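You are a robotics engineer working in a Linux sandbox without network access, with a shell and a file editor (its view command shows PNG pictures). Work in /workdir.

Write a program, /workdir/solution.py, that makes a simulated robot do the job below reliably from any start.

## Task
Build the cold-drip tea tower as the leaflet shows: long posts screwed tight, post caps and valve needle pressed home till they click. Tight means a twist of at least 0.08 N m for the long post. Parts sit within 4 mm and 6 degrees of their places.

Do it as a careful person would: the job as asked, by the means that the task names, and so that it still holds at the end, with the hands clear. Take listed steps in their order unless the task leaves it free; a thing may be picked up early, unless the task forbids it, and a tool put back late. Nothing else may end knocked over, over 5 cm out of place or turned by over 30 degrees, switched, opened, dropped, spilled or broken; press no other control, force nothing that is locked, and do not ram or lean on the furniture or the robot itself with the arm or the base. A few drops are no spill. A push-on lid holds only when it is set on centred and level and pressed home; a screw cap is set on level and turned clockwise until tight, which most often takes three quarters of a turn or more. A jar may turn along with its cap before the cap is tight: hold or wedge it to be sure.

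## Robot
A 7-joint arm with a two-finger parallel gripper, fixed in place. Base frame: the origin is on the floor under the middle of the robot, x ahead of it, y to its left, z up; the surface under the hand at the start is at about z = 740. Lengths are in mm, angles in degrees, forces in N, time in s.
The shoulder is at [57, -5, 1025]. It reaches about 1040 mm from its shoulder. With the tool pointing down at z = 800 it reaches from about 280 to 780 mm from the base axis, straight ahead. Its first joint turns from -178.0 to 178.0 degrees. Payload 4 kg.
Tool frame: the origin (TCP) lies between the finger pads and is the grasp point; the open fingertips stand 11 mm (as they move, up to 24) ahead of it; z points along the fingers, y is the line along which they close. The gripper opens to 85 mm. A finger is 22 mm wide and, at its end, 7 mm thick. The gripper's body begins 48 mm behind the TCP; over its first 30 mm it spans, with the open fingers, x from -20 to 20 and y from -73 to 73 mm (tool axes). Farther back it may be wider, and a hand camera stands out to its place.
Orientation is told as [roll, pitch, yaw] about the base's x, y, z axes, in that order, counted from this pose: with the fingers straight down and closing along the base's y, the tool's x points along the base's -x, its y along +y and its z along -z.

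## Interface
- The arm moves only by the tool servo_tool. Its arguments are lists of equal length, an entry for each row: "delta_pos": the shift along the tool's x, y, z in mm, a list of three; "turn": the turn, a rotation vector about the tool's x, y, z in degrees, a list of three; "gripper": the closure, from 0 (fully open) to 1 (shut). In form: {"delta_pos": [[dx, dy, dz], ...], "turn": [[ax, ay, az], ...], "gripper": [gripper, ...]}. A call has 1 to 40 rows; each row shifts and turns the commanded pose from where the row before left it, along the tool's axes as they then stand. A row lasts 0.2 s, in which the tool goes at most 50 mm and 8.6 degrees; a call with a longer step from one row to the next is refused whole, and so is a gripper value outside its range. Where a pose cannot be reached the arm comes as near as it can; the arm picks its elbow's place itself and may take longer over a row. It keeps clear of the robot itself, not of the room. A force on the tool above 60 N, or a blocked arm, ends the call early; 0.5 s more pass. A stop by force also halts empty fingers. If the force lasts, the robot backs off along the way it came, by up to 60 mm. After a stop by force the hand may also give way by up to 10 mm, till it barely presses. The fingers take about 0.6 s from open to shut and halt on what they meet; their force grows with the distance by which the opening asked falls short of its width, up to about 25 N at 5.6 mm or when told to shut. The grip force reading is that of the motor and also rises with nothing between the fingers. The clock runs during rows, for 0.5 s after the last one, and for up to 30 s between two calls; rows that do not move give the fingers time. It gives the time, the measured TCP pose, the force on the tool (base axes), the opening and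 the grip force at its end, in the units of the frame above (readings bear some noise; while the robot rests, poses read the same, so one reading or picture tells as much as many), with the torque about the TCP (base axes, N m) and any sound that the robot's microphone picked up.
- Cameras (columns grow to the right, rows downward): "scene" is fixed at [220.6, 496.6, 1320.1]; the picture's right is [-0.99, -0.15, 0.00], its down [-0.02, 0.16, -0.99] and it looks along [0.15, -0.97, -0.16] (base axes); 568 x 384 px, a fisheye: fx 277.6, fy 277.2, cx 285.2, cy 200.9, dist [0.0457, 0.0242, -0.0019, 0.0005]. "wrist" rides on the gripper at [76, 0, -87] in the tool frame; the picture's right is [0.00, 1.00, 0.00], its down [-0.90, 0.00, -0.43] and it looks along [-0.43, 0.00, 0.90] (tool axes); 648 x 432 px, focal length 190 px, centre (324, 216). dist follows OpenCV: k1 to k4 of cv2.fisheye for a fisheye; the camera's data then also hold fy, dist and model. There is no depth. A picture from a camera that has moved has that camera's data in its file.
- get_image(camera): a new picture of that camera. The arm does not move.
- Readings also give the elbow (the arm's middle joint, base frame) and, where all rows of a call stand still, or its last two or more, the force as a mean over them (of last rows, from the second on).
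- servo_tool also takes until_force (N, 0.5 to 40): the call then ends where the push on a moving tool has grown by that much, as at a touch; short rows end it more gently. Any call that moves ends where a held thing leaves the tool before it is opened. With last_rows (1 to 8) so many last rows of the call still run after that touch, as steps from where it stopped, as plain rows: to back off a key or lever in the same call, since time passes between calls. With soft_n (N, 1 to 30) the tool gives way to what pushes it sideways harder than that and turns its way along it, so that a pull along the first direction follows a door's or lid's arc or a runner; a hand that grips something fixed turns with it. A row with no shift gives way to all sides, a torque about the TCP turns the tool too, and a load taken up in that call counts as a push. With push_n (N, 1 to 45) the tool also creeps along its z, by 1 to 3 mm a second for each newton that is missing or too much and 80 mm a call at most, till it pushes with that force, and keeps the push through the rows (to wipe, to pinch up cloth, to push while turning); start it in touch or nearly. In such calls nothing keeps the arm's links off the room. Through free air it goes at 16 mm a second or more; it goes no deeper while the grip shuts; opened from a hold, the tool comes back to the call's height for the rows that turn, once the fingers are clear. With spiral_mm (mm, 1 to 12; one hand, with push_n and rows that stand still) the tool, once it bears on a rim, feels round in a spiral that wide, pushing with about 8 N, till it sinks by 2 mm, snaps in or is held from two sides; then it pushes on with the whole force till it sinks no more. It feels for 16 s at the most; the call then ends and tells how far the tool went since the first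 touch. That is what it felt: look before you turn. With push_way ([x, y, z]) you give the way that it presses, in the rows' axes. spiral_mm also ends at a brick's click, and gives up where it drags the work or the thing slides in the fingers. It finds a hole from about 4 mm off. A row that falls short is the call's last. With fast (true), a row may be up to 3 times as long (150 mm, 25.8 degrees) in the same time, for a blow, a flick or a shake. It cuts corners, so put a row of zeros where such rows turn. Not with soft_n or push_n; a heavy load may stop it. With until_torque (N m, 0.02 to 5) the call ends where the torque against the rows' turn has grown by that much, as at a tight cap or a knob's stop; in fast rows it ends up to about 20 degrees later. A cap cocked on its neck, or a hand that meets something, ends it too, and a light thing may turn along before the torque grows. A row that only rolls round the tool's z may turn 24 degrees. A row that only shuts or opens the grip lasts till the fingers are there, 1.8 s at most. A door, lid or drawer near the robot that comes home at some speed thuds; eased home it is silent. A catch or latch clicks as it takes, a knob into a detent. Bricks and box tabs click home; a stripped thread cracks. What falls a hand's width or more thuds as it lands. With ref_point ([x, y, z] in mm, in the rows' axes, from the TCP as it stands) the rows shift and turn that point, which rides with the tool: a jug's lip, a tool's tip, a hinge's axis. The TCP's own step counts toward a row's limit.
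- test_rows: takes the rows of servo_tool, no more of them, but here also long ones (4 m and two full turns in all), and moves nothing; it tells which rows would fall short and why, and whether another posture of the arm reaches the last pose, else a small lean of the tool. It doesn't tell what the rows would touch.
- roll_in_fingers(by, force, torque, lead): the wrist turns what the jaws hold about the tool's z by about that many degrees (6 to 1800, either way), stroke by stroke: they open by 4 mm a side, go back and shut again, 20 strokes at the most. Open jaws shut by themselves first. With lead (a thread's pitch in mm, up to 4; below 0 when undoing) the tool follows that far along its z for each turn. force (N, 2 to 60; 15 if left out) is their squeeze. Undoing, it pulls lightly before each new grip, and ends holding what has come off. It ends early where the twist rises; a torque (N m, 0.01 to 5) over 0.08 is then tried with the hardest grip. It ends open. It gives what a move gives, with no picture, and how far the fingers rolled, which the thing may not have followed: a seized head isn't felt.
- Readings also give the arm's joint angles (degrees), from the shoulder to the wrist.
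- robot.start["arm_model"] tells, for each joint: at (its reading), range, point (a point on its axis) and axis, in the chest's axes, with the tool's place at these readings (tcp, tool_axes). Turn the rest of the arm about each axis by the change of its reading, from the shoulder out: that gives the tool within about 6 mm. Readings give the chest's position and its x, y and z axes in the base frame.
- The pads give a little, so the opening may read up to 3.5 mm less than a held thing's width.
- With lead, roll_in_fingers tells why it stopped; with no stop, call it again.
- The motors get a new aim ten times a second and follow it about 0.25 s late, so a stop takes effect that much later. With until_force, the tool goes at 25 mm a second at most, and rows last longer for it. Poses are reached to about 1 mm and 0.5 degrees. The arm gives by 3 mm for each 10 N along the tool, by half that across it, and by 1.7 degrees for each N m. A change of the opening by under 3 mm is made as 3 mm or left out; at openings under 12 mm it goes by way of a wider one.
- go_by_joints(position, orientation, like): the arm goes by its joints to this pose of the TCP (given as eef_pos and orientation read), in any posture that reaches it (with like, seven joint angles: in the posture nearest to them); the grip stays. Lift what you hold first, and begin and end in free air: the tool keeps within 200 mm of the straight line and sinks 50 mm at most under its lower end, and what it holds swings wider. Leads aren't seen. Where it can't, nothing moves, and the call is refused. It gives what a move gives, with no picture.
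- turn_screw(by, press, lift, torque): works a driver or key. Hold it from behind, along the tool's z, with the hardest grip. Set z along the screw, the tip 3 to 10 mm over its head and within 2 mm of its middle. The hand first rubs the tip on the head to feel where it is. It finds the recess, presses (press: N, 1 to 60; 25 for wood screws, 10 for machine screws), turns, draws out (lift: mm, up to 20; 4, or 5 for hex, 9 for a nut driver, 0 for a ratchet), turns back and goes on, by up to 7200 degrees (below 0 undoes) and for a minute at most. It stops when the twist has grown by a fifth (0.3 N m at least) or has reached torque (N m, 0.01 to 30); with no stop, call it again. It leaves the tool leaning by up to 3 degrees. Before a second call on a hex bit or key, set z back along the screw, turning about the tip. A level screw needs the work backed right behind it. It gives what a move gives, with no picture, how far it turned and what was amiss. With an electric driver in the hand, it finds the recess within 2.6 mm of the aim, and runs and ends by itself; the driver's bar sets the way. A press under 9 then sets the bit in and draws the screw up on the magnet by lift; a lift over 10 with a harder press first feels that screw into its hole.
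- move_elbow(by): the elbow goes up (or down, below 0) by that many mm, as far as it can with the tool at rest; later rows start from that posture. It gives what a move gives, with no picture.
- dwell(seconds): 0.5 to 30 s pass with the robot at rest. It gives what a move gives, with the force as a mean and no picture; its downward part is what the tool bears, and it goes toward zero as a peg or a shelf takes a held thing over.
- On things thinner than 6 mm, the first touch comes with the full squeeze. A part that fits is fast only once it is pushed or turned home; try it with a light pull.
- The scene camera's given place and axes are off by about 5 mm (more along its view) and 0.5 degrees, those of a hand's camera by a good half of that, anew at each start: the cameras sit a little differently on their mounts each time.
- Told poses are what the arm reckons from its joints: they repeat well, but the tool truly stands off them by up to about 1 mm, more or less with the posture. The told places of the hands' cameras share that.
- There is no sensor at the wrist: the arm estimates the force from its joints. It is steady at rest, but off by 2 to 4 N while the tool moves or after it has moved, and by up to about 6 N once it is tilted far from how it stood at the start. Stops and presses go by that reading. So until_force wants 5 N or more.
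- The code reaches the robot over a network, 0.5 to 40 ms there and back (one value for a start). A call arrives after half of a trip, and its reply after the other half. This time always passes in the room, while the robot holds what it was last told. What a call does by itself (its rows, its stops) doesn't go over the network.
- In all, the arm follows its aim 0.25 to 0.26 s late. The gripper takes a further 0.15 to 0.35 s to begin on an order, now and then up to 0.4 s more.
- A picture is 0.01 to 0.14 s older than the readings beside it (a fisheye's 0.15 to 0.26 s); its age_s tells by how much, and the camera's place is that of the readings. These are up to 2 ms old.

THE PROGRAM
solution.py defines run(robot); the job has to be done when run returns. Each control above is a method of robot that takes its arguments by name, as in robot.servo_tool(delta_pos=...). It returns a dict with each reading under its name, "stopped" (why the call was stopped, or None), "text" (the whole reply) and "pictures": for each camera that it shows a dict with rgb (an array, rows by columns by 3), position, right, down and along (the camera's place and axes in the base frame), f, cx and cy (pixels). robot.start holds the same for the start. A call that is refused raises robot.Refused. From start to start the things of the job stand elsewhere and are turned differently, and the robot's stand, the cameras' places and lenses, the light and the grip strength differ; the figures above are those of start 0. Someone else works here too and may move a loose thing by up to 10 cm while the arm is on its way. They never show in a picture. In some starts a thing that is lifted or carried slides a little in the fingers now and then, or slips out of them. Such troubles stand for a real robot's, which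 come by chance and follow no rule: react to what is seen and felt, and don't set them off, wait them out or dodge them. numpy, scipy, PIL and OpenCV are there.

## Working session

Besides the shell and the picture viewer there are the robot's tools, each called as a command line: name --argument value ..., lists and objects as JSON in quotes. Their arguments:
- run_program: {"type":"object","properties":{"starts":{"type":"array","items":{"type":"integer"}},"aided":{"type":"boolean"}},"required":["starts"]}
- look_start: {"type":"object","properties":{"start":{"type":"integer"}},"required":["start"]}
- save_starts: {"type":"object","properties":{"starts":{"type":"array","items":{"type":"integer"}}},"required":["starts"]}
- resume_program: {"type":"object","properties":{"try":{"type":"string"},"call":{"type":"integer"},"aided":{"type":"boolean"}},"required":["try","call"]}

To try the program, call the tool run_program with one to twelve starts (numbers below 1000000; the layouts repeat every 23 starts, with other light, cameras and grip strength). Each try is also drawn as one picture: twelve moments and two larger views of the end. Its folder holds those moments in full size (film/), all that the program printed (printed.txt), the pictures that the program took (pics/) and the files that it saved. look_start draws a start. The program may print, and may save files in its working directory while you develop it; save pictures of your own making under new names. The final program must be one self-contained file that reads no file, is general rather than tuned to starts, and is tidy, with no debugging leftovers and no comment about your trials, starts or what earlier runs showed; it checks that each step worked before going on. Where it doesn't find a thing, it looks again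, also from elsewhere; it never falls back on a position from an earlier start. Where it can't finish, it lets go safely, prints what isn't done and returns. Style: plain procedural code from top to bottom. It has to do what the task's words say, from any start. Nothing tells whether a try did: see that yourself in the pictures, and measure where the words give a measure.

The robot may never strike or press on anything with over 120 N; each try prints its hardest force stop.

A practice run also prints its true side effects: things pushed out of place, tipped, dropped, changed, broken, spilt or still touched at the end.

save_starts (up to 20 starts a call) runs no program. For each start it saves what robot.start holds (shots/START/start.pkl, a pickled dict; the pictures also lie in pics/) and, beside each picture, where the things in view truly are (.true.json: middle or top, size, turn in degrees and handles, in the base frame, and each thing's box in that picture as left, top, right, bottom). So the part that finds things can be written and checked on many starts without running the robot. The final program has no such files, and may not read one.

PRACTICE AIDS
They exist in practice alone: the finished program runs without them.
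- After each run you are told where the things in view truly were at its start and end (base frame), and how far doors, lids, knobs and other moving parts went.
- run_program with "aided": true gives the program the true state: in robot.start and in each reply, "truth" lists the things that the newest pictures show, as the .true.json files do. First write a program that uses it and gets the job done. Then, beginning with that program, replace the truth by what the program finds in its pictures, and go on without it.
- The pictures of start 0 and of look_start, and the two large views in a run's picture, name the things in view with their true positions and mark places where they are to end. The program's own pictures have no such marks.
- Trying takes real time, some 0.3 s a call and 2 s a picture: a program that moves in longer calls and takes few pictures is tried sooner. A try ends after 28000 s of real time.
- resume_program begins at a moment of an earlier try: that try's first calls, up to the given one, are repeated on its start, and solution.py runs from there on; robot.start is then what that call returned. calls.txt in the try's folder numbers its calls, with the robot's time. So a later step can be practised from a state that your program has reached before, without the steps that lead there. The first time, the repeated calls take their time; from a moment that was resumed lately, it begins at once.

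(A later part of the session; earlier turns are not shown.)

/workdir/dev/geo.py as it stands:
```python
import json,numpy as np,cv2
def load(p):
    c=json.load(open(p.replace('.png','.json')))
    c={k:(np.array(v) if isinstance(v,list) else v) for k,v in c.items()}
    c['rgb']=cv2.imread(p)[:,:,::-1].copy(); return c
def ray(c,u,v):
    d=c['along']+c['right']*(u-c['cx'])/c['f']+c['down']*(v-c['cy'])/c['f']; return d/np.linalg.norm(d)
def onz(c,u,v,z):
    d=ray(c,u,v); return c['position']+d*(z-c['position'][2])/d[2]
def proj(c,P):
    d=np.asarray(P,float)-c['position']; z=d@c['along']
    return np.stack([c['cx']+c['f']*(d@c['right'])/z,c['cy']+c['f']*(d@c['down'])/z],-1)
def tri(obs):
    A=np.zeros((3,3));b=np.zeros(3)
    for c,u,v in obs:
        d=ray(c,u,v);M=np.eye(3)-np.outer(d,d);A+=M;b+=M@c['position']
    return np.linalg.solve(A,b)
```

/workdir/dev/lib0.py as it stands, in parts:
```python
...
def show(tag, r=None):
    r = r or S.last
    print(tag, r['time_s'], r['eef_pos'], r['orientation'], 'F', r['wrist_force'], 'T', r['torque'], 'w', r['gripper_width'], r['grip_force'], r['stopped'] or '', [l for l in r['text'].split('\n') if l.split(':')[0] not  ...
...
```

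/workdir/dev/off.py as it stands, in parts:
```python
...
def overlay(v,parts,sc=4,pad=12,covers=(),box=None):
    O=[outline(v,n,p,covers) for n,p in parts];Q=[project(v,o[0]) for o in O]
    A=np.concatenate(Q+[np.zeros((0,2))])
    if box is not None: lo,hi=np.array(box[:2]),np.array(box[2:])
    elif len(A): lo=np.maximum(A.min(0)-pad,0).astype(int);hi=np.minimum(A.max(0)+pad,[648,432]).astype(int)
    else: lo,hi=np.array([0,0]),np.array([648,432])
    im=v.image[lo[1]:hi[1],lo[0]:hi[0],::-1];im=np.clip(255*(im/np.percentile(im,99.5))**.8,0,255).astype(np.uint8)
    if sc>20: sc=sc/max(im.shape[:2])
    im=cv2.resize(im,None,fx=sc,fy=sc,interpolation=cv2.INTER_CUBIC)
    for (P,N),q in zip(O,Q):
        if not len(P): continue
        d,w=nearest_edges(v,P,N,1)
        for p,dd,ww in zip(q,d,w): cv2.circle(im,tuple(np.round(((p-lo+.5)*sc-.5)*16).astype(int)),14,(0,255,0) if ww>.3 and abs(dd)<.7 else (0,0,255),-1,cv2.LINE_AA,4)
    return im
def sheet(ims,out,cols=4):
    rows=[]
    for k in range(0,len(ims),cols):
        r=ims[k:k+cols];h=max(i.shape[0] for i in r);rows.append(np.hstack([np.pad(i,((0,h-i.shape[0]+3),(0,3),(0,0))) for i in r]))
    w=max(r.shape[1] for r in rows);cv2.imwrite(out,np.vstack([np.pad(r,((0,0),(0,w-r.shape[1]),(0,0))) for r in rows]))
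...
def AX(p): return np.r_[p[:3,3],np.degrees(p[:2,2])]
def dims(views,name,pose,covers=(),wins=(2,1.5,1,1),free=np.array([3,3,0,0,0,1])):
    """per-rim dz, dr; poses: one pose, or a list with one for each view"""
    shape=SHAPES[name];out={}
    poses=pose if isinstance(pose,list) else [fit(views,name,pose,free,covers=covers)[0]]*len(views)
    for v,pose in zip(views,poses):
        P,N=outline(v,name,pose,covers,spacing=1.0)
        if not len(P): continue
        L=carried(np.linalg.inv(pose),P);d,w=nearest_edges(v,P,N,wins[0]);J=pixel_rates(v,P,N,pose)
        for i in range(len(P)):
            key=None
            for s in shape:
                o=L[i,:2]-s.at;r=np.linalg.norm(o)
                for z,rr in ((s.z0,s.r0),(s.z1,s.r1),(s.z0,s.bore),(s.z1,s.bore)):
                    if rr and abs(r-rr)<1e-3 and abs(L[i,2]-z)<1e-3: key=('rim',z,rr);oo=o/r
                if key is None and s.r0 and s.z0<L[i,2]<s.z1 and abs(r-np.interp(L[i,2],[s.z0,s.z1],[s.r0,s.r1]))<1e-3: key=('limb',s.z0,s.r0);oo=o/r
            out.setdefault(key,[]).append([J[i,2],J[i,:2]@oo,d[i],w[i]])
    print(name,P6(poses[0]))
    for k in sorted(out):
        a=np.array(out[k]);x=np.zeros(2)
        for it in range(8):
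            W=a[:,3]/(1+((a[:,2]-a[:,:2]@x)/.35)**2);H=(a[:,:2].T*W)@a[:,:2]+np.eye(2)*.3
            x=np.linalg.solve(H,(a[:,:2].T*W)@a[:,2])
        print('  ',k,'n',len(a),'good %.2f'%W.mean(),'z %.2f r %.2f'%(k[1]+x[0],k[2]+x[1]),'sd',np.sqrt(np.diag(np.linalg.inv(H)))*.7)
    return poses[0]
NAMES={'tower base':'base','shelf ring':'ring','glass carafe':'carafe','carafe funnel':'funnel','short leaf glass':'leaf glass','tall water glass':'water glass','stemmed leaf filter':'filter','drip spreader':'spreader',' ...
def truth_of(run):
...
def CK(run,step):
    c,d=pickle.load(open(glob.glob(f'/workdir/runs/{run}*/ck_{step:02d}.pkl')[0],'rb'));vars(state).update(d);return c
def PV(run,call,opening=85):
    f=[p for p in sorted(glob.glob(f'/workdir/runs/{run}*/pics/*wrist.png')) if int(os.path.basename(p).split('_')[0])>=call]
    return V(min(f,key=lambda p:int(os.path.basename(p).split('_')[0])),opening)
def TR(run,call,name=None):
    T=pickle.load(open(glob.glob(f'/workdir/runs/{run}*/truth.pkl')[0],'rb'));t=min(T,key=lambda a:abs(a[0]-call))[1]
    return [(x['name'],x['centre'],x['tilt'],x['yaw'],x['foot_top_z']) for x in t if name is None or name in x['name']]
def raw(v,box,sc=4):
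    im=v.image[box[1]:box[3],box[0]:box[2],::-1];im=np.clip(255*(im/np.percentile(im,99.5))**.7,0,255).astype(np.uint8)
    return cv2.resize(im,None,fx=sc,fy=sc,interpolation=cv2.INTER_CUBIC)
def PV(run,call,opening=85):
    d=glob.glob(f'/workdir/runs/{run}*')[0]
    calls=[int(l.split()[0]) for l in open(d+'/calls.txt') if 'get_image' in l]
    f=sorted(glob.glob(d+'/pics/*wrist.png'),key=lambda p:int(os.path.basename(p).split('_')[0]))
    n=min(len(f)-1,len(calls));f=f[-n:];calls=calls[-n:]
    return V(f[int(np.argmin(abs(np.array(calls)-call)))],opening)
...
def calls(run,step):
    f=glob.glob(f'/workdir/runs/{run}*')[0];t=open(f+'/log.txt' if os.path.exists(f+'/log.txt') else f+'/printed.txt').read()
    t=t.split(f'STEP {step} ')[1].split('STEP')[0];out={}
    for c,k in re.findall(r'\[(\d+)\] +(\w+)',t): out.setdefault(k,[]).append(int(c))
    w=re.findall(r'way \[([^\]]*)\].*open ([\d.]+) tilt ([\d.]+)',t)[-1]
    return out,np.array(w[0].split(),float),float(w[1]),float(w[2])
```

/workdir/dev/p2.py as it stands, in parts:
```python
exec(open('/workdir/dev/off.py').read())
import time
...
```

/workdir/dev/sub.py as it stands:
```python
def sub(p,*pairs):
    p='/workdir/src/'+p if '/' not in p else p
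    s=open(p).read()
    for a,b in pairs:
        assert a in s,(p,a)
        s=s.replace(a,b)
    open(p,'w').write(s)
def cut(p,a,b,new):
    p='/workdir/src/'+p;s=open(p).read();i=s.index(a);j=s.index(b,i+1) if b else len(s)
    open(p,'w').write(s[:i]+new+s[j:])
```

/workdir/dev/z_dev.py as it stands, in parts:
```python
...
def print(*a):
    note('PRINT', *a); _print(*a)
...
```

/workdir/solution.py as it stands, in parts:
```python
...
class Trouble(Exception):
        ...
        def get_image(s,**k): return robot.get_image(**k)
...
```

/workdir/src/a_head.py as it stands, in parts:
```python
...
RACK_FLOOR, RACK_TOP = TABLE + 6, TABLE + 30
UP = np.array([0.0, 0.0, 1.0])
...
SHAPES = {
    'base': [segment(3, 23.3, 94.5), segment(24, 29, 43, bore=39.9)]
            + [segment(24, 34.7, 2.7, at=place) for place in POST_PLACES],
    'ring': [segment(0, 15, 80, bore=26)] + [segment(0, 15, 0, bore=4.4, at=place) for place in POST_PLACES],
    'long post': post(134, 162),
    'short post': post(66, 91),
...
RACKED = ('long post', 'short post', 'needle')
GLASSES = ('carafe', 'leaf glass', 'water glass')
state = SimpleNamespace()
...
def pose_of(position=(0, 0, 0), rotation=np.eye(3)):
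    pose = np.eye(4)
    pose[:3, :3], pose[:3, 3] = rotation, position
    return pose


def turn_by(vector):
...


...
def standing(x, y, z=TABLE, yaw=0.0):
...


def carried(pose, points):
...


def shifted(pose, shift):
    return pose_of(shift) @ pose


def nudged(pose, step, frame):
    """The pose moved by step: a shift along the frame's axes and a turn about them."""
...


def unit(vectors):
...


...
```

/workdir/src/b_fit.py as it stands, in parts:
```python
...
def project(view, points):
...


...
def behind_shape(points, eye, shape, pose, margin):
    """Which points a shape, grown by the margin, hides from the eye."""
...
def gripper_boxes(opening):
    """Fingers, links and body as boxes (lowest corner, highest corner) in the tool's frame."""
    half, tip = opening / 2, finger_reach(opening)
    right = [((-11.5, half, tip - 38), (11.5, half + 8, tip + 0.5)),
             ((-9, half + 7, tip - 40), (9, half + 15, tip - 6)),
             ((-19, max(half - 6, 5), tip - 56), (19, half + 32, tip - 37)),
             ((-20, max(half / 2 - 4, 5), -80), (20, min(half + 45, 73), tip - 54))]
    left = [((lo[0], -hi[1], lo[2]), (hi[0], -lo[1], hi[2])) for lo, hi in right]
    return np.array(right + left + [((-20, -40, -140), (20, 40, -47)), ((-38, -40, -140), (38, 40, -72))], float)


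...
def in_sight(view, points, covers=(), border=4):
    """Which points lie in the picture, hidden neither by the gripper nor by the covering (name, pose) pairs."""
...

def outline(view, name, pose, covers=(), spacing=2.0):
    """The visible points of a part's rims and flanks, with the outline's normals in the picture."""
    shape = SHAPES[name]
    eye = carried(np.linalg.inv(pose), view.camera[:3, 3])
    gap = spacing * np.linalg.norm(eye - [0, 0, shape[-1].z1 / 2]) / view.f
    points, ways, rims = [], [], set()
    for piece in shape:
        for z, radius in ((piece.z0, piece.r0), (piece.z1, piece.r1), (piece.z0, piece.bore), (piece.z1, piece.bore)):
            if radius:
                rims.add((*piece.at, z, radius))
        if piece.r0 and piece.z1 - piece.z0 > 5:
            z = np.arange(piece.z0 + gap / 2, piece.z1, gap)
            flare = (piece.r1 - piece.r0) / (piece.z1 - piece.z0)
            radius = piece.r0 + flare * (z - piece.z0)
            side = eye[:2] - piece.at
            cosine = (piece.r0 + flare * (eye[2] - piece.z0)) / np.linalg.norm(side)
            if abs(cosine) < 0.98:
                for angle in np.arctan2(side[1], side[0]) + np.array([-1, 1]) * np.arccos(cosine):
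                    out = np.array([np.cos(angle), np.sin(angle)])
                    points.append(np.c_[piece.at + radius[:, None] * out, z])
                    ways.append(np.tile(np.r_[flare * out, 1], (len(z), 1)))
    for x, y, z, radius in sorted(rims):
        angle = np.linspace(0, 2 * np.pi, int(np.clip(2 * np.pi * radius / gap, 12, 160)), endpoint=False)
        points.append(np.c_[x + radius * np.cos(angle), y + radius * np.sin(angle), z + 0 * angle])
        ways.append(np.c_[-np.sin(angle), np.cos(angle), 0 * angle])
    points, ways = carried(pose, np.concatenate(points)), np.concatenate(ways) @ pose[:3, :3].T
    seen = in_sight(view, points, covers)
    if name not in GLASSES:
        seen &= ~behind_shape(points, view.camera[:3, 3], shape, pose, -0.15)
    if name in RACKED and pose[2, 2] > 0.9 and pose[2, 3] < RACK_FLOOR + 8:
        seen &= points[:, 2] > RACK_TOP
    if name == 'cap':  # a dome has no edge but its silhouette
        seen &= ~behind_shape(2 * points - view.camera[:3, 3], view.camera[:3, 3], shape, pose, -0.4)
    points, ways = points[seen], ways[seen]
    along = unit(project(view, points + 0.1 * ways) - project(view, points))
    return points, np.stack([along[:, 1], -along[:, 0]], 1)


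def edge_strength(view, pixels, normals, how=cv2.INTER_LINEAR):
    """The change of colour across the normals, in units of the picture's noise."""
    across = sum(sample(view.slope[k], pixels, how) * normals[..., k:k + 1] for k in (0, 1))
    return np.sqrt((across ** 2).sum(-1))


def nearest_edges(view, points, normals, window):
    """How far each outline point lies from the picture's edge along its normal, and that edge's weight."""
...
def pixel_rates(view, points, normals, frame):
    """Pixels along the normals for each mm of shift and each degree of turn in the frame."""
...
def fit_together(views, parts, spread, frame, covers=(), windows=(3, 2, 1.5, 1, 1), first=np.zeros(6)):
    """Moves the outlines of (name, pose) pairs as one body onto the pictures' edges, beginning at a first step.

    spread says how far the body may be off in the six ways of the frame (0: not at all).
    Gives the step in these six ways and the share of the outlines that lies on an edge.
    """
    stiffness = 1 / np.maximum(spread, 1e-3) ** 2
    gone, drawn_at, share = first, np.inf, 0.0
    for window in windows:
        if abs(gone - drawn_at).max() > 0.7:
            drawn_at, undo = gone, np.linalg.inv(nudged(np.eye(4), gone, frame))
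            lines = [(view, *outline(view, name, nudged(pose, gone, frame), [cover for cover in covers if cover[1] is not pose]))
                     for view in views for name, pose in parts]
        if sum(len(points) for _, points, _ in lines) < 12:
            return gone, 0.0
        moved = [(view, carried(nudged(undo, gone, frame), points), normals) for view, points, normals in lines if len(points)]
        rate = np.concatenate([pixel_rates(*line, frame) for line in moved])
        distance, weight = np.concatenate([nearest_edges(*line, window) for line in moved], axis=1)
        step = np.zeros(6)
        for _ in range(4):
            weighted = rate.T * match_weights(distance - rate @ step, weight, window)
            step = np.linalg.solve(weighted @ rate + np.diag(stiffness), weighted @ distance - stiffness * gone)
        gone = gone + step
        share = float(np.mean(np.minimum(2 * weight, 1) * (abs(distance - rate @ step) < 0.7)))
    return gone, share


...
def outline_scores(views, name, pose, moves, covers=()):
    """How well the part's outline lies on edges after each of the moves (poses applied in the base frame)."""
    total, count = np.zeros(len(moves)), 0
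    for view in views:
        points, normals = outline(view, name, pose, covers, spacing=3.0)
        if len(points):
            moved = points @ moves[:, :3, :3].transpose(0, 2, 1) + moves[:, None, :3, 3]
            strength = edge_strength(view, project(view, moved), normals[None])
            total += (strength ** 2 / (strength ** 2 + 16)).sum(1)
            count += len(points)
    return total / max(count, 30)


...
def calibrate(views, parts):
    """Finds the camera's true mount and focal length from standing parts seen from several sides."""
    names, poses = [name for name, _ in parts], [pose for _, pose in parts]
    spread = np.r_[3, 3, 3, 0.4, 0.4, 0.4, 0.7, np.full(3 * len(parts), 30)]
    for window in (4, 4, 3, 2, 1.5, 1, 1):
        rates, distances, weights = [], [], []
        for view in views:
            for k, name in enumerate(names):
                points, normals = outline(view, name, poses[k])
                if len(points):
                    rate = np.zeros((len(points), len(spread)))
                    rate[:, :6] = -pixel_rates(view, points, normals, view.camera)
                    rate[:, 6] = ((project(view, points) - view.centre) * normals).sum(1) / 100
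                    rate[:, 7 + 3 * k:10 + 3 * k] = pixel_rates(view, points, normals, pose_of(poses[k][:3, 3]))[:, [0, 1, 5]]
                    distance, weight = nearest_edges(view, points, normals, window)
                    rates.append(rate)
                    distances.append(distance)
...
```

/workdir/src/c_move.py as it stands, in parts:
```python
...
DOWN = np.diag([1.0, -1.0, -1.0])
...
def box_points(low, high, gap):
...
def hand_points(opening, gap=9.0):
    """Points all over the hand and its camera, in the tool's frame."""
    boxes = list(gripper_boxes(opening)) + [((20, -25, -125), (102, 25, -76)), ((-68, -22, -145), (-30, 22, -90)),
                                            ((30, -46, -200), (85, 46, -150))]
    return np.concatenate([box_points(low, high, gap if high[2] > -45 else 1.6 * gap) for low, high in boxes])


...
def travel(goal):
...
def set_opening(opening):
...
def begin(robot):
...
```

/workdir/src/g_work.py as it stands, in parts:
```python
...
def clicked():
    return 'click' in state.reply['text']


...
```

```bash
cd /workdir && grep -A42 "STEP 3" runs/017_start23/printed.txt | cut -c1-170; cat > dev/q.py <<'E'
exec(open('/workdir/dev/off.py').read())
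run='017_start23';CK(run,3);c,p,op,tilt=calls(run,3)
base=state.things[[t.name for t in state.things].index('base')]
print(AX(base.pose))
ims=[]
for call in c['held'][:6]:
    v=PV(run,call,47);print(call,TR(run,call,'carafe')[0],TR(run,call,'base'),AX(v.tool))
v=PV(run,c['held'][0],47)
x=TR(run,c['held'][0],'glass carafe')[0]
pose=standing(*x[1][:2],x[4][0])
ims=[raw(v,(230,130,420,330),4),overlay(v,[('carafe',pose),('base',base.pose)],4,box=(230,130,420,330))]
sheet(ims,'v/a.png')
E
python dev/q.py
```

```text
[111] STEP 3 carafe
[111]   way [ 764.   -151.59  740.     -0.      0.  ] merit 4.97 open 66 tilt 10.0 terms [-12.19 718.93 822.25  22.19   3.78  -9.26]
[114]   hover [1.07 1.58 0.  ] 1.0
[117]   close [ 0.36 -0.    0.  ] 0.6 off [ 0.08 -0.34  0.19  0.17  0.26  0.15]
[118]   width 46.4
[118]   in hand [-0.12  0.    0.62  0.    0.3   0.  ]
[122]   held [ 0.36  0.02 -0.31  0.21  0.27  0.  ] 0.58 free [ 1.77  0.13 -1.62  0.02  2.1   0.  ] 0.51
[122]   tower [ 0.   -0.14 -0.51  0.11  0.03 -0.07] 0.88
[123]     at 11 [-0.89  1.39 -0.61  0.48  0.04  0.14]
[124]     at 7 [0.01 0.18 0.98 0.48 0.04 0.14]
[125]     short 6.67 [ 0.23 -1.17] [2.0, -2.2, 1.0] [0.29, 0.31, 0.36]
[128]   held [ 0.05 -0.02 -0.11  0.16  0.05  0.  ] 0.6 free [ 0.08 -0.01 -0.14  0.21  0.07  0.  ] 0.6
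[128]   tower [-0.08  0.14 -0.2  -0.01  0.01 -0.01] 0.89
[129]     at 11 [-0.42  1.09 -0.42  0.17  0.21  0.05]
[130]     at 7 [-0.02 -0.18  0.49  0.61  0.14  0.08]
[131]     short 6.88 [ 0.01 -1.61] [1.0, -1.8, -0.9] [0.23, 0.27, 0.21]
[134]   held [ 0.04  0.02 -0.03  0.05  0.07  0.  ] 0.58 free [ 1.44 -0.05 -1.33  0.07  1.82  0.  ] 0.48
[134]   tower [-0.03  0.01  0.1   0.03  0.    0.01] 0.87
[135]     at 11 [-0.36  0.27 -0.18  0.61  0.2  -0.02]
[136]     at 7 [-0.92 -0.04  0.22  0.47  0.18 -0.04]
[137]     short 7.01 [-0.76 -1.03] [1.7, -1.2, 2.6] [0.03, 0.33, 0.13]
[140]   held [-0.01 -0.02  0.03  0.09  0.02  0.  ] 0.59 free [-0.01 -0.02  0.02  0.11  0.02  0.  ] 0.59
[140]   tower [-0.18  0.    0.14 -0.   -0.   -0.01] 0.88
[141]     at 11 [-0.59  0.74 -0.65  0.47  0.16  0.17]
[142]     at 7 [ 0.82 -0.57  0.34  0.47  0.16  0.17]
[143]     short 6.63 [ 0.58 -1.3 ] [-0.8, -1.4, -0.6] [0.11, 0.06, 0.39]
[146]   held [-0.    0.   -0.02 -0.02 -0.04 -0.  ] 0.59 free [ 1.72 -0.05 -1.6   0.1   2.09  0.  ] 0.5
[146]   tower [ 0.22 -0.14  0.07 -0.02  0.02  0.  ] 0.9
[147]     at 11 [-1.14  0.44  0.31  0.63  0.27  0.09]
[148]     at 7 [0.56 0.34 0.2  0.63 0.27 0.09]
[149]     short 6.99 [ 0.41 -0.27] [0.4, -0.6, 1.2] [-0.1, 0.22, 0.21]
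[152]   held [ 0.06  0.   -0.06  0.05  0.05  0.  ] 0.59 free [ 1.22  0.13 -1.12 -0.27  1.64 -0.  ] 0.51
[152]   tower [ 0.08  0.29 -0.19  0.02 -0.02 -0.  ] 0.87
[153]     at 11 [-0.57  0.4   0.06  0.7   0.27  0.1 ]
[154]     at 7 [ 0.55 -0.11  0.14  0.61  0.33  0.1 ]
[155]     short 6.63 [ 0.98 -1.35] [1.0, -0.5, -0.2] [0.11, 0.17, 0.26]
[158]   held [-0.06 -0.01  0.06  0.03 -0.12  0.  ] 0.55 free [ 1.63 -0.25 -1.62  0.3   1.71  0.  ] 0.53
[158]   tower [-0.08 -0.19  0.16  0.01  0.03  0.01] 0.87
[160]     at 11 [ 0.57  0.01  0.02  0.03  0.06 -0.1 ]
[161]     at 7 [-0.01 -0.07  0.22 -0.03 -0.02 -0.11]
[162]     short 6.41 [-0.66 -0.72] [0.0, -1.2, -0.4] [0.22, 0.19, 0.14]
[165]   held [-0.05 -0.05  0.1   0.1   0.01  0.  ] 0.55 free [ 1.11 -0.   -1.12  0.04  1.11  0.  ] 0.52
[165]   tower [ 0.11 -0.1   0.08 -0.   -0.03  0.01] 0.87
[524.58 -44.76 740.39  -0.17  -0.04]
122 ('glass carafe', [523.0, -46.0, 824.0], 0, -51.0, [785.0, 864.0]) [('tower base', [523.0, -44.0, 757.0], 0, -90.0, [740.0, 775.0])] [523.22 -47.27 867.92   5.63   8.  ]
128 ('glass carafe', [524.0, -46.0, 824.0], 0, -51.0, [785.0, 864.0]) [('tower base', [523.0, -44.0, 757.0], 0, -90.0, [740.0, 775.0])] [523.7  -47.2  867.87   5.57   7.54]
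134 ('glass carafe', [524.0, -46.0, 824.0], 0, -51.0, [784.0, 863.0]) [('tower base', [523.0, -44.0, 757.0], 0, -90.0, [740.0, 775.0])] [523.56 -47.18 867.03   5.64   7.87]
140 ('glass carafe', [524.0, -45.0, 824.0], 0, -51.0, [785.0, 863.0]) [('tower base', [523.0, -44.0, 757.0], 0, -90.0, [740.0, 775.0])] [523.45 -46.04 868.01   5.73   7.72]
146 ('glass carafe', [523.0, -47.0, 824.0], 0, -51.0, [784.0, 863.0]) [('tower base', [523.0, -44.0, 757.0], 0, -90.0, [740.0, 775.0])] [523.48 -48.15 867.26   5.63   7.85]
152 ('glass carafe', [523.0, -45.0, 824.0], 0, -51.0, [785.0, 863.0]) [('tower base', [523.0, -44.0, 757.0], 0, -90.0, [740.0, 775.0])] [523.4  -46.32 867.84   5.64   7.87]
```

View /workdir/v/a.png

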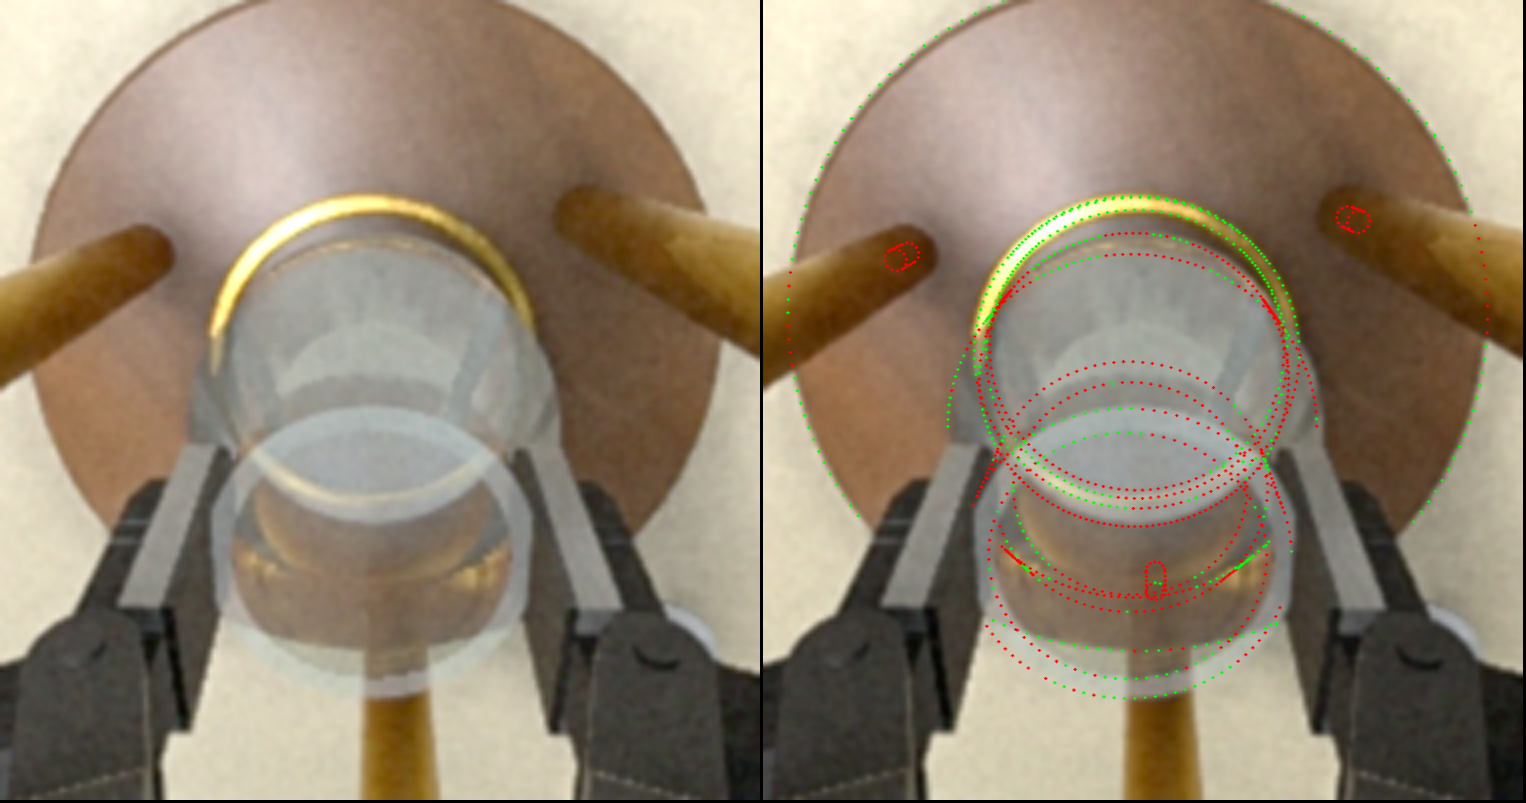

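```bash
cd /workdir && cat > dev/q.py <<'E'
exec(open('/workdir/dev/off.py').read())
run='017_start23';CK(run,3);c,p,op,tilt=calls(run,3)
v=PV(run,c['held'][0],47)
tool=shifted(v.tool,[0,0,-14.3])
for t in state.things:
    if t.built and t.name=='long post': print(carried(np.linalg.inv(tool)@t.pose,[0,0,162]))
print(tool)
E
python dev/q.py; ls runs/017_start23/film | head -30; ls runs/*/pics/*scene.png | wc -l
```

```text
[ 42.39 -61.06 -66.44]
[-49.5    5.07 -82.3 ]
[ 52.86  52.96 -64.9 ]
[[  0.57   0.82   0.1  523.22]
 [  0.81  -0.58   0.14 -47.27]
 [  0.17  -0.    -0.99 853.62]
 [  0.     0.     0.     1.  ]]
00_0s.png
01_19s.png
02_31s.png
03_69s.png
04_87s.png
05_157s.png
06_207s.png
07_293s.png
08_413s.png
09_488s.png
10_545s.png
11_620s.png
32
```

```bash
cd /workdir && cat > dev/q.py <<'E'
exec(open('/workdir/dev/off.py').read())
ims=[]
for f in ['runs/017_start27/film/11_1207s.png','runs/017_start23/film/08_413s.png','runs/017_start27/film/09_831s.png']:
    im=cv2.imread(glob.glob(f[:f.rindex('_')]+'*')[0]);print(im.shape);ims.append(im)
sheet(ims,'v/a.png',2)
E
python dev/q.py; ls runs/*/pics/*scene.png | grep -v 000_
```

```text
(400, 640, 3)
(400, 640, 3)
(400, 640, 3)
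runs/007_start2/pics/045_scene.png
```

View /workdir/v/a.png

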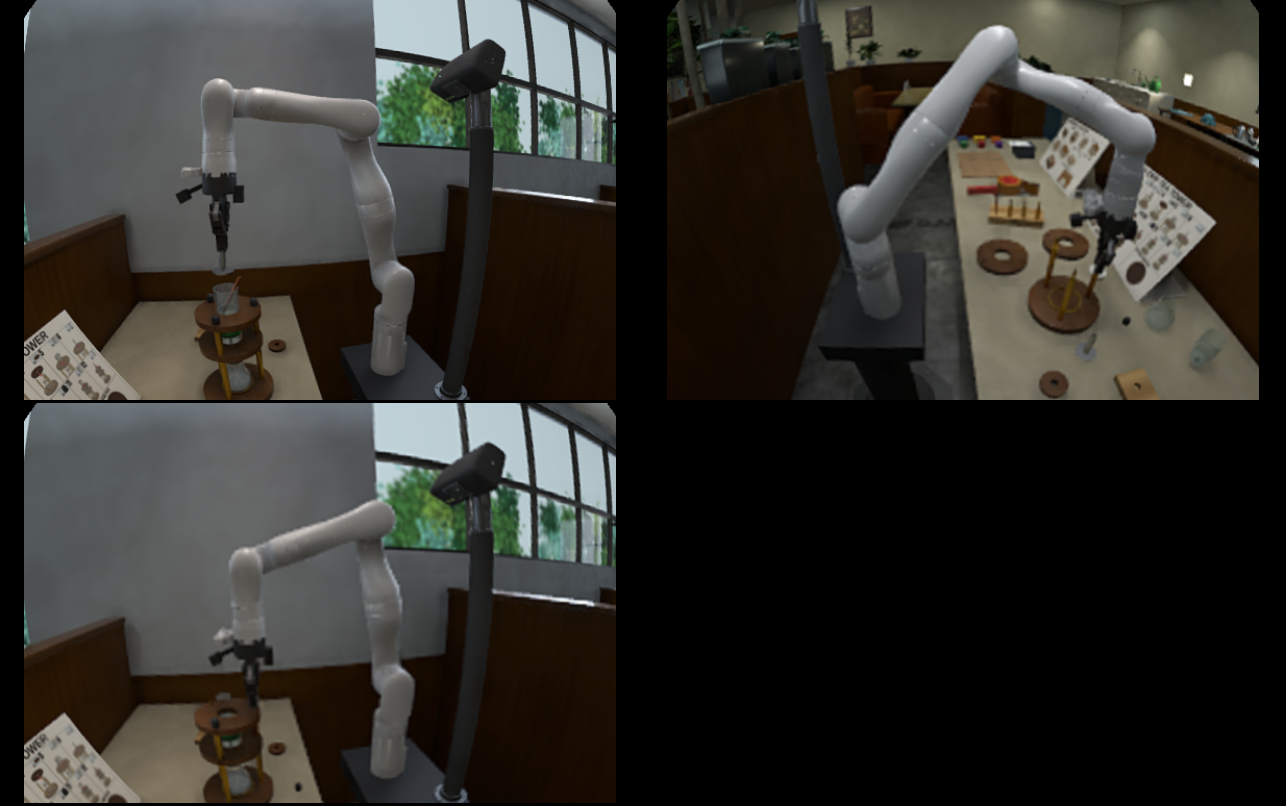

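```bash
cd /workdir && cat src/a_head.py src/b_fit.py src/c_move.py > solution.py && cat >> solution.py <<'E'
heard=lambda r:0
import pickle
def run(robot):
    begin(robot)
    c=robot.start['pictures']['scene'];cam=np.array(c['position']);al=np.array(c['along']);al[2]=0;al=unit(al)
    p=cam+260*al;p[2]=cam[2]-130
    print(cam,al,p)
    out=[]
    yaw=np.degrees(np.arctan2(al[1],al[0]))
    for op,turn in ((48,90),(48,0),(48,180),(8,180),(85,180),(85,135),(85,45)):
        set_opening(op)
        R=turn_by([0,0,yaw+turn])@DOWN
        travel(pose_of(p,R))
        r=robot.get_image(camera='scene');out.append((r['pictures']['scene'],state.tool.copy(),state.opening))
    pickle.dump(out,open('log.pkl','wb'))
E
cat dev/geo.py
```

```text
import json,numpy as np,cv2
def load(p):
    c=json.load(open(p.replace('.png','.json')))
    c={k:(np.array(v) if isinstance(v,list) else v) for k,v in c.items()}
    c['rgb']=cv2.imread(p)[:,:,::-1].copy(); return c
def ray(c,u,v):
    d=c['along']+c['right']*(u-c['cx'])/c['f']+c['down']*(v-c['cy'])/c['f']; return d/np.linalg.norm(d)
def onz(c,u,v,z):
    d=ray(c,u,v); return c['position']+d*(z-c['position'][2])/d[2]
def proj(c,P):
    d=np.asarray(P,float)-c['position']; z=d@c['along']
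    return np.stack([c['cx']+c['f']*(d@c['right'])/z,c['cy']+c['f']*(d@c['down'])/z],-1)
def tri(obs):
    A=np.zeros((3,3));b=np.zeros(3)
    for c,u,v in obs:
        d=ray(c,u,v);M=np.eye(3)-np.outer(d,d);A+=M;b+=M@c['position']
    return np.linalg.solve(A,b)
```

run_program --starts '[27]' --aided true

```text
start 27: the program ran to its end; ended at 28 s after 21 calls; force stops 0; side effects: none; picture: runs/019_start27/film.png
truly, at the start (base frame, mm): tower base middle [488.0, 11.0, 757.0], turned 103.0 degrees; short post middle [497.0, 390.0, 791.0], turned 97.0 degrees; short post middle [547.0, 396.0, 791.0], turned 97.0 degrees; short post middle [597.0, 402.0, 791.0], turned 97.0 degrees; shelf ring middle [399.0, 242.0, 747.0], turned 110.0 degrees; shelf ring middle [601.0, 242.0, 747.0], turned 161.0 degrees; glass carafe middle [554.0, -180.0, 779.0], turned 95.0 degrees; carafe funnel middle [790.0, -275.0, 748.0], turned -2.0 degrees; short leaf glass middle [529.0, -297.0, 767.0], turned -114.0 degrees; tall water glass middle [558.0, -448.0, 787.0], turned -8.0 degrees; stemmed leaf filter middle [323.0, -375.0, 777.0], turned -108.0 degrees; drip spreader middle [447.0, -296.0, 748.0], turned -107.0 degrees; ice grid middle [464.0, -157.0, 773.0], turned -96.0 degrees; wooden lid middle [367.0, -174.0, 748.0], turned 125.0 degrees; long post middle [492.0, 438.0, 827.0], turned 97.0 degrees; post cap middle [317.0, 70.0, 750.0], turned -14.0 degrees
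truly, at the end (base frame, mm): tower base middle [488.0, 11.0, 757.0], turned 103.0 degrees; short post middle [497.0, 390.0, 791.0], turned 97.0 degrees; short post middle [547.0, 396.0, 791.0], turned 97.0 degrees; short post middle [597.0, 402.0, 791.0], turned 97.0 degrees; shelf ring middle [399.0, 242.0, 747.0], turned 110.0 degrees; shelf ring middle [601.0, 242.0, 747.0], turned 161.0 degrees; glass carafe middle [554.0, -180.0, 779.0], turned 95.0 degrees; carafe funnel middle [790.0, -275.0, 748.0], turned -2.0 degrees; short leaf glass middle [529.0, -297.0, 767.0], turned -114.0 degrees; tall water glass middle [558.0, -448.0, 787.0], turned -8.0 degrees; drip spreader middle [447.0, -296.0, 748.0], turned -107.0 degrees; ice grid middle [464.0, -157.0, 773.0], turned -96.0 degrees; wooden lid middle [367.0, -174.0, 748.0], turned 125.0 degrees; long post middle [492.0, 438.0, 827.0], turned 97.0 degrees; post cap middle [317.0, 70.0, 750.0], turned -14.0 degrees; long post middle [542.0, 444.0, 827.0], turned 97.0 degrees
[ 399.2  646.6 1320.2] [-0.230421   -0.97309104  0.        ] [ 339.29054125  393.59633056 1190.2       ]
```

```bash
cd /workdir && cat > dev/hand.py <<'E'
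exec(open('/workdir/dev/off.py').read())
L=pickle.load(open('runs/019_start27/log.pkl','rb'))
def pj(c,P):
    R=np.stack([c['right'],c['down'],c['along']],1);l=(P-np.array(c['position']))@R
    r=np.linalg.norm(l[...,:2],axis=-1);th=np.arctan2(r,l[...,2]);k=c['dist']
    d=th*(1+k[0]*th**2+k[1]*th**4+k[2]*th**6+k[3]*th**8)
    return l[...,:2]/r[...,None]*d[...,None]*[c['f'],c.get('fy',c['f'])]+[c['cx']-.5,c['cy']-.5]
ims=[];s=2.2
for i in (0,2,5):
    c,T,op=L[i]
    ax=np.array([1.,0,0]) if i==0 else np.array([0,1.,0]) if i==2 else np.array([.707,.707,0])
    u=np.arange(-120,120,1/s);w=np.arange(-260,40,1/s)
    P=u[None,:,None]*ax+w[:,None,None]*UP
    q=pj(c,carried(T,P)).astype(np.float32);im=cv2.remap(c['rgb'],q,None,cv2.INTER_CUBIC)[...,::-1]
    im=(255*(im/255.)**.55).astype(np.uint8)
    for x in range(-120,121,20): cv2.line(im,(int((x+120)*s),0),(int((x+120)*s),2000),(0,255,255) if x==0 else (255,160,0),1)
    for z in range(-260,41,20): cv2.line(im,(0,int((z+260)*s)),(2000,int((z+260)*s)),(0,255,255) if z%100==0 else (255,160,0),1)
    print(carried(np.linalg.inv(T),c['position']))
    ims.append(im)
sheet(ims,'v/a.png',3)
E
python dev/hand.py
```

```text
[  -0.81 -261.08 -128.03]
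[ 259.83   -1.3  -130.41]
[ 183.04 -184.36 -130.34]
```

View /workdir/v/a.png

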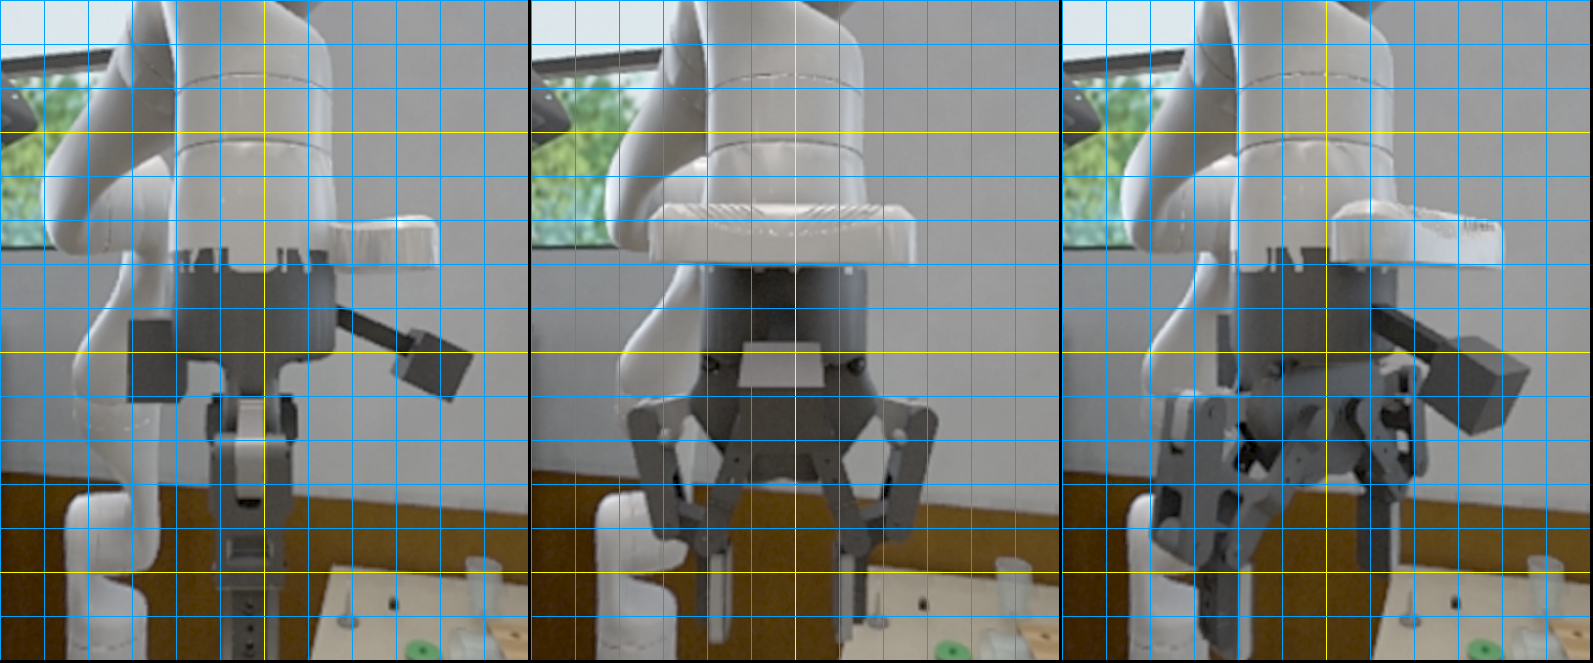

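```bash
cd /workdir && sed -i 's/for i in (0,2,5):/for i in (1,3,4):/; s/ax=np.array.*$/ax=np.array([0,1.,0])/' dev/hand.py && sed -i 's/^    ims.append(im)/    for lo,hi in gripper_boxes(op): cv2.rectangle(im,(int((lo[1]+116)*s),int((lo[2]+265)*s)),(int((hi[1]+116)*s),int((hi[2]+265)*s)),(0,0,255),1)\n    ims.append(im[180:])/' dev/hand.py && python dev/hand.py
```

```text
[-259.85   -0.82 -129.5 ]
[ 259.93   -1.32 -130.61]
[ 259.61    1.33 -130.71]
```

View /workdir/v/a.png

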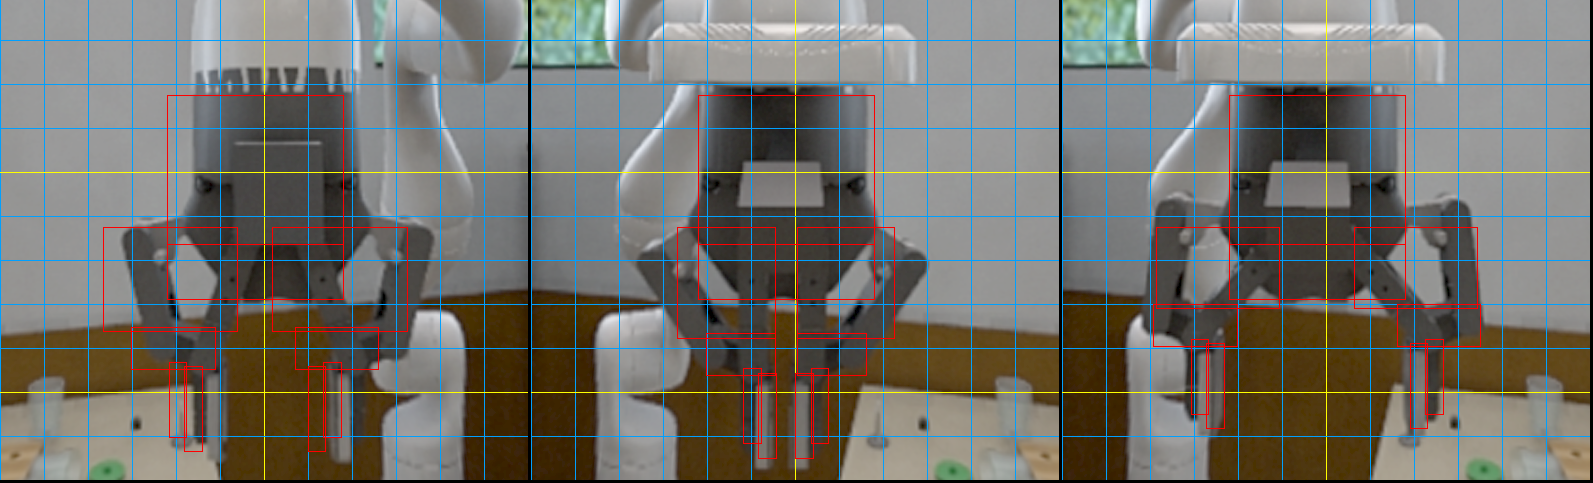

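```bash
cd /workdir && python - <<'E'
exec(open('dev/sub.py').read())
sub('b_fit.py',
("""             ((-20, max(half / 2 - 4, 5), -80), (20, min(half + 45, 73), tip - 54))]""",
"""             ((-20, max(half / 2 - 4, 5), -60), (20, min(half + 50, 73), tip - 54)),
             ((-20, 20, -95), (20, 66 + half / 6, -48))]"""),
("""[((-20, -40, -140), (20, 40, -47)), ((-38, -40, -140), (38, 40, -72))]""","""[((-20, -40, -100), (20, 40, -47)), ((-38, -38, -145), (38, 38, -99))]"""))
cut('b_fit.py','def outline(','def edge_strength','''def outline(view, name, pose, covers=(), spacing=2.0):
    """The visible points of a part's rims and flanks, the outline's normals in the picture, and the points whose
    motion they show. For a slim piece these lie on its axis, since its width tells nothing sure of its distance."""
    shape = SHAPES[name]
    eye = carried(np.linalg.inv(pose), view.camera[:3, 3])
    gap = spacing * np.linalg.norm(eye - [0, 0, shape[-1].z1 / 2]) / view.f
    middles, spokes, ways, rims = [], [], [], set()
    for piece in shape:
        for z, radius in ((piece.z0, piece.r0), (piece.z1, piece.r1), (piece.z0, piece.bore), (piece.z1, piece.bore)):
            if radius:
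                rims.add((*piece.at, z, radius))
        if piece.r0 and piece.z1 - piece.z0 > 5:
            z = np.arange(piece.z0 + gap / 2, piece.z1, gap * (3 if piece.z1 - piece.z0 > 5 * piece.r0 else 1))
            flare = (piece.r1 - piece.r0) / (piece.z1 - piece.z0)
            side = eye[:2] - piece.at
            cosine = (piece.r0 + flare * (eye[2] - piece.z0)) / np.linalg.norm(side)
            if abs(cosine) < 0.98:
                for angle in np.arctan2(side[1], side[0]) + np.array([-1, 1]) * np.arccos(cosine):
                    out = np.array([np.cos(angle), np.sin(angle), 0])
                    middles.append(np.c_[np.tile(piece.at, (len(z), 1)), z])
                    spokes.append((piece.r0 + flare * (z[:, None] - piece.z0)) * out)
                    ways.append(np.tile(flare * out + UP, (len(z), 1)))
    for x, y, z, radius in sorted(rims):
        angle = np.linspace(0, 2 * np.pi, int(np.clip(2 * np.pi * radius / gap, 16, 160)), endpoint=False)
        middles.append(np.tile([x, y, z], (len(angle), 1)))
        spokes.append(radius * np.c_[np.cos(angle), np.sin(angle), 0 * angle])
        ways.append(np.cross(UP, spokes[-1]))
    middles, spokes, ways = map(np.concatenate, (middles, spokes, ways))
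    points = carried(pose, middles + spokes)
    movers = carried(pose, middles + spokes * (np.linalg.norm(spokes, axis=1, keepdims=True) > 10))
    seen = in_sight(view, points, covers)
    if name not in GLASSES:
        seen &= ~behind_shape(points, view.camera[:3, 3], shape, pose, -0.15)
    if name in RACKED and pose[2, 2] > 0.9 and pose[2, 3] < RACK_FLOOR + 8:
        seen &= points[:, 2] > RACK_TOP
    if name == 'cap':  # a dome has no edge but its silhouette
        seen &= ~behind_shape(2 * points - view.camera[:3, 3], view.camera[:3, 3], shape, pose, -0.4)
    along = unit(project(view, points + 0.1 * unit(ways) @ pose[:3, :3].T) - project(view, points))[seen]
    return points[seen], np.stack([along[:, 1], -along[:, 0]], 1), movers[seen]


''')
sub('b_fit.py',
("""        if sum(len(points) for _, points, _ in lines) < 12:
            return gone, 0.0
        moved = [(view, carried(nudged(undo, gone, frame), points), normals) for view, points, normals in lines if len(points)]
        rate = np.concatenate([pixel_rates(*line, frame) for line in moved])
        distance, weight = np.concatenate([nearest_edges(*line, window) for line in moved], axis=1)
""","""            lines = [line for line in lines if len(line[1])]
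        if sum(len(line[1]) for line in lines) < 12:
            return gone, 0.0
        since = nudged(undo, gone, frame)
        rate = np.concatenate([pixel_rates(view, carried(since, movers), normals, frame) for view, _, normals, movers in lines])
        distance, weight = np.hstack([nearest_edges(view, carried(since, points), normals, window) for view, points, normals, _ in lines])
"""),
("points, normals = outline(view, name, pose, covers, spacing=3.0)","points, normals, _ = outline(view, name, pose, covers, spacing=3.0)"),
("points, normals = outline(view, name, poses[k])","points, normals, _ = outline(view, name, poses[k])"))
sub('c_move.py',("""    boxes = list(gripper_boxes(opening)) + [((20, -25, -125), (102, 25, -76)), ((-68, -22, -145), (-30, 22, -90)),
                                            ((30, -46, -200), (85, 46, -150))]
    return np.concatenate([box_points(low, high, gap if high[2] > -45 else 1.6 * gap) for low, high in boxes])""",
"""    boxes = list(gripper_boxes(opening)) + [((57, -17, -120), (102, 17, -79)), ((30, -9, -128), (70, 9, -97)),
                                            ((-61, -19, -122), (-28, 19, -79)), ((30, -47, -172), (85, 47, -140))]
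    return np.concatenate([box_points(low, high, gap if high[2] > -85 else 1.6 * gap) for low, high in boxes])"""))
sub('dev/off.py',("for (P,N),q in zip(O,Q)","for (P,N,_),q in zip(O,Q)"),("P,N=outline(v,name,pose,covers,spacing=1.0)","P,N,_=outline(v,name,pose,covers,spacing=1.0)"))
sub('g_work.py',("return 'click' in state.reply['text']","return 'snap' in state.reply['text']"))
E
cat > dev/q.py <<'E'
exec(open('/workdir/dev/off.py').read())
run='017_start27';CK(run,17)
g=[t for t in state.things if t.name=='water glass'][0];print(AX(g.pose))
ims=[]
for call,op in ((403,67),(415,8),(427,16)):
    v=PV(run,call,op);c=project(v,carried(g.pose,[0,0,50])).astype(int);b=(c[0]-50,c[1]-55,c[0]+50,c[1]+65)
    ims.append(raw(v,b,5));
    if call==403: ims.append(overlay(v,[('water glass',g.pose)],5,box=b))
sheet(ims,'v/a.png',4)
E
python dev/q.py
```

```text
[488.     9.55 955.04   0.     0.  ]
```

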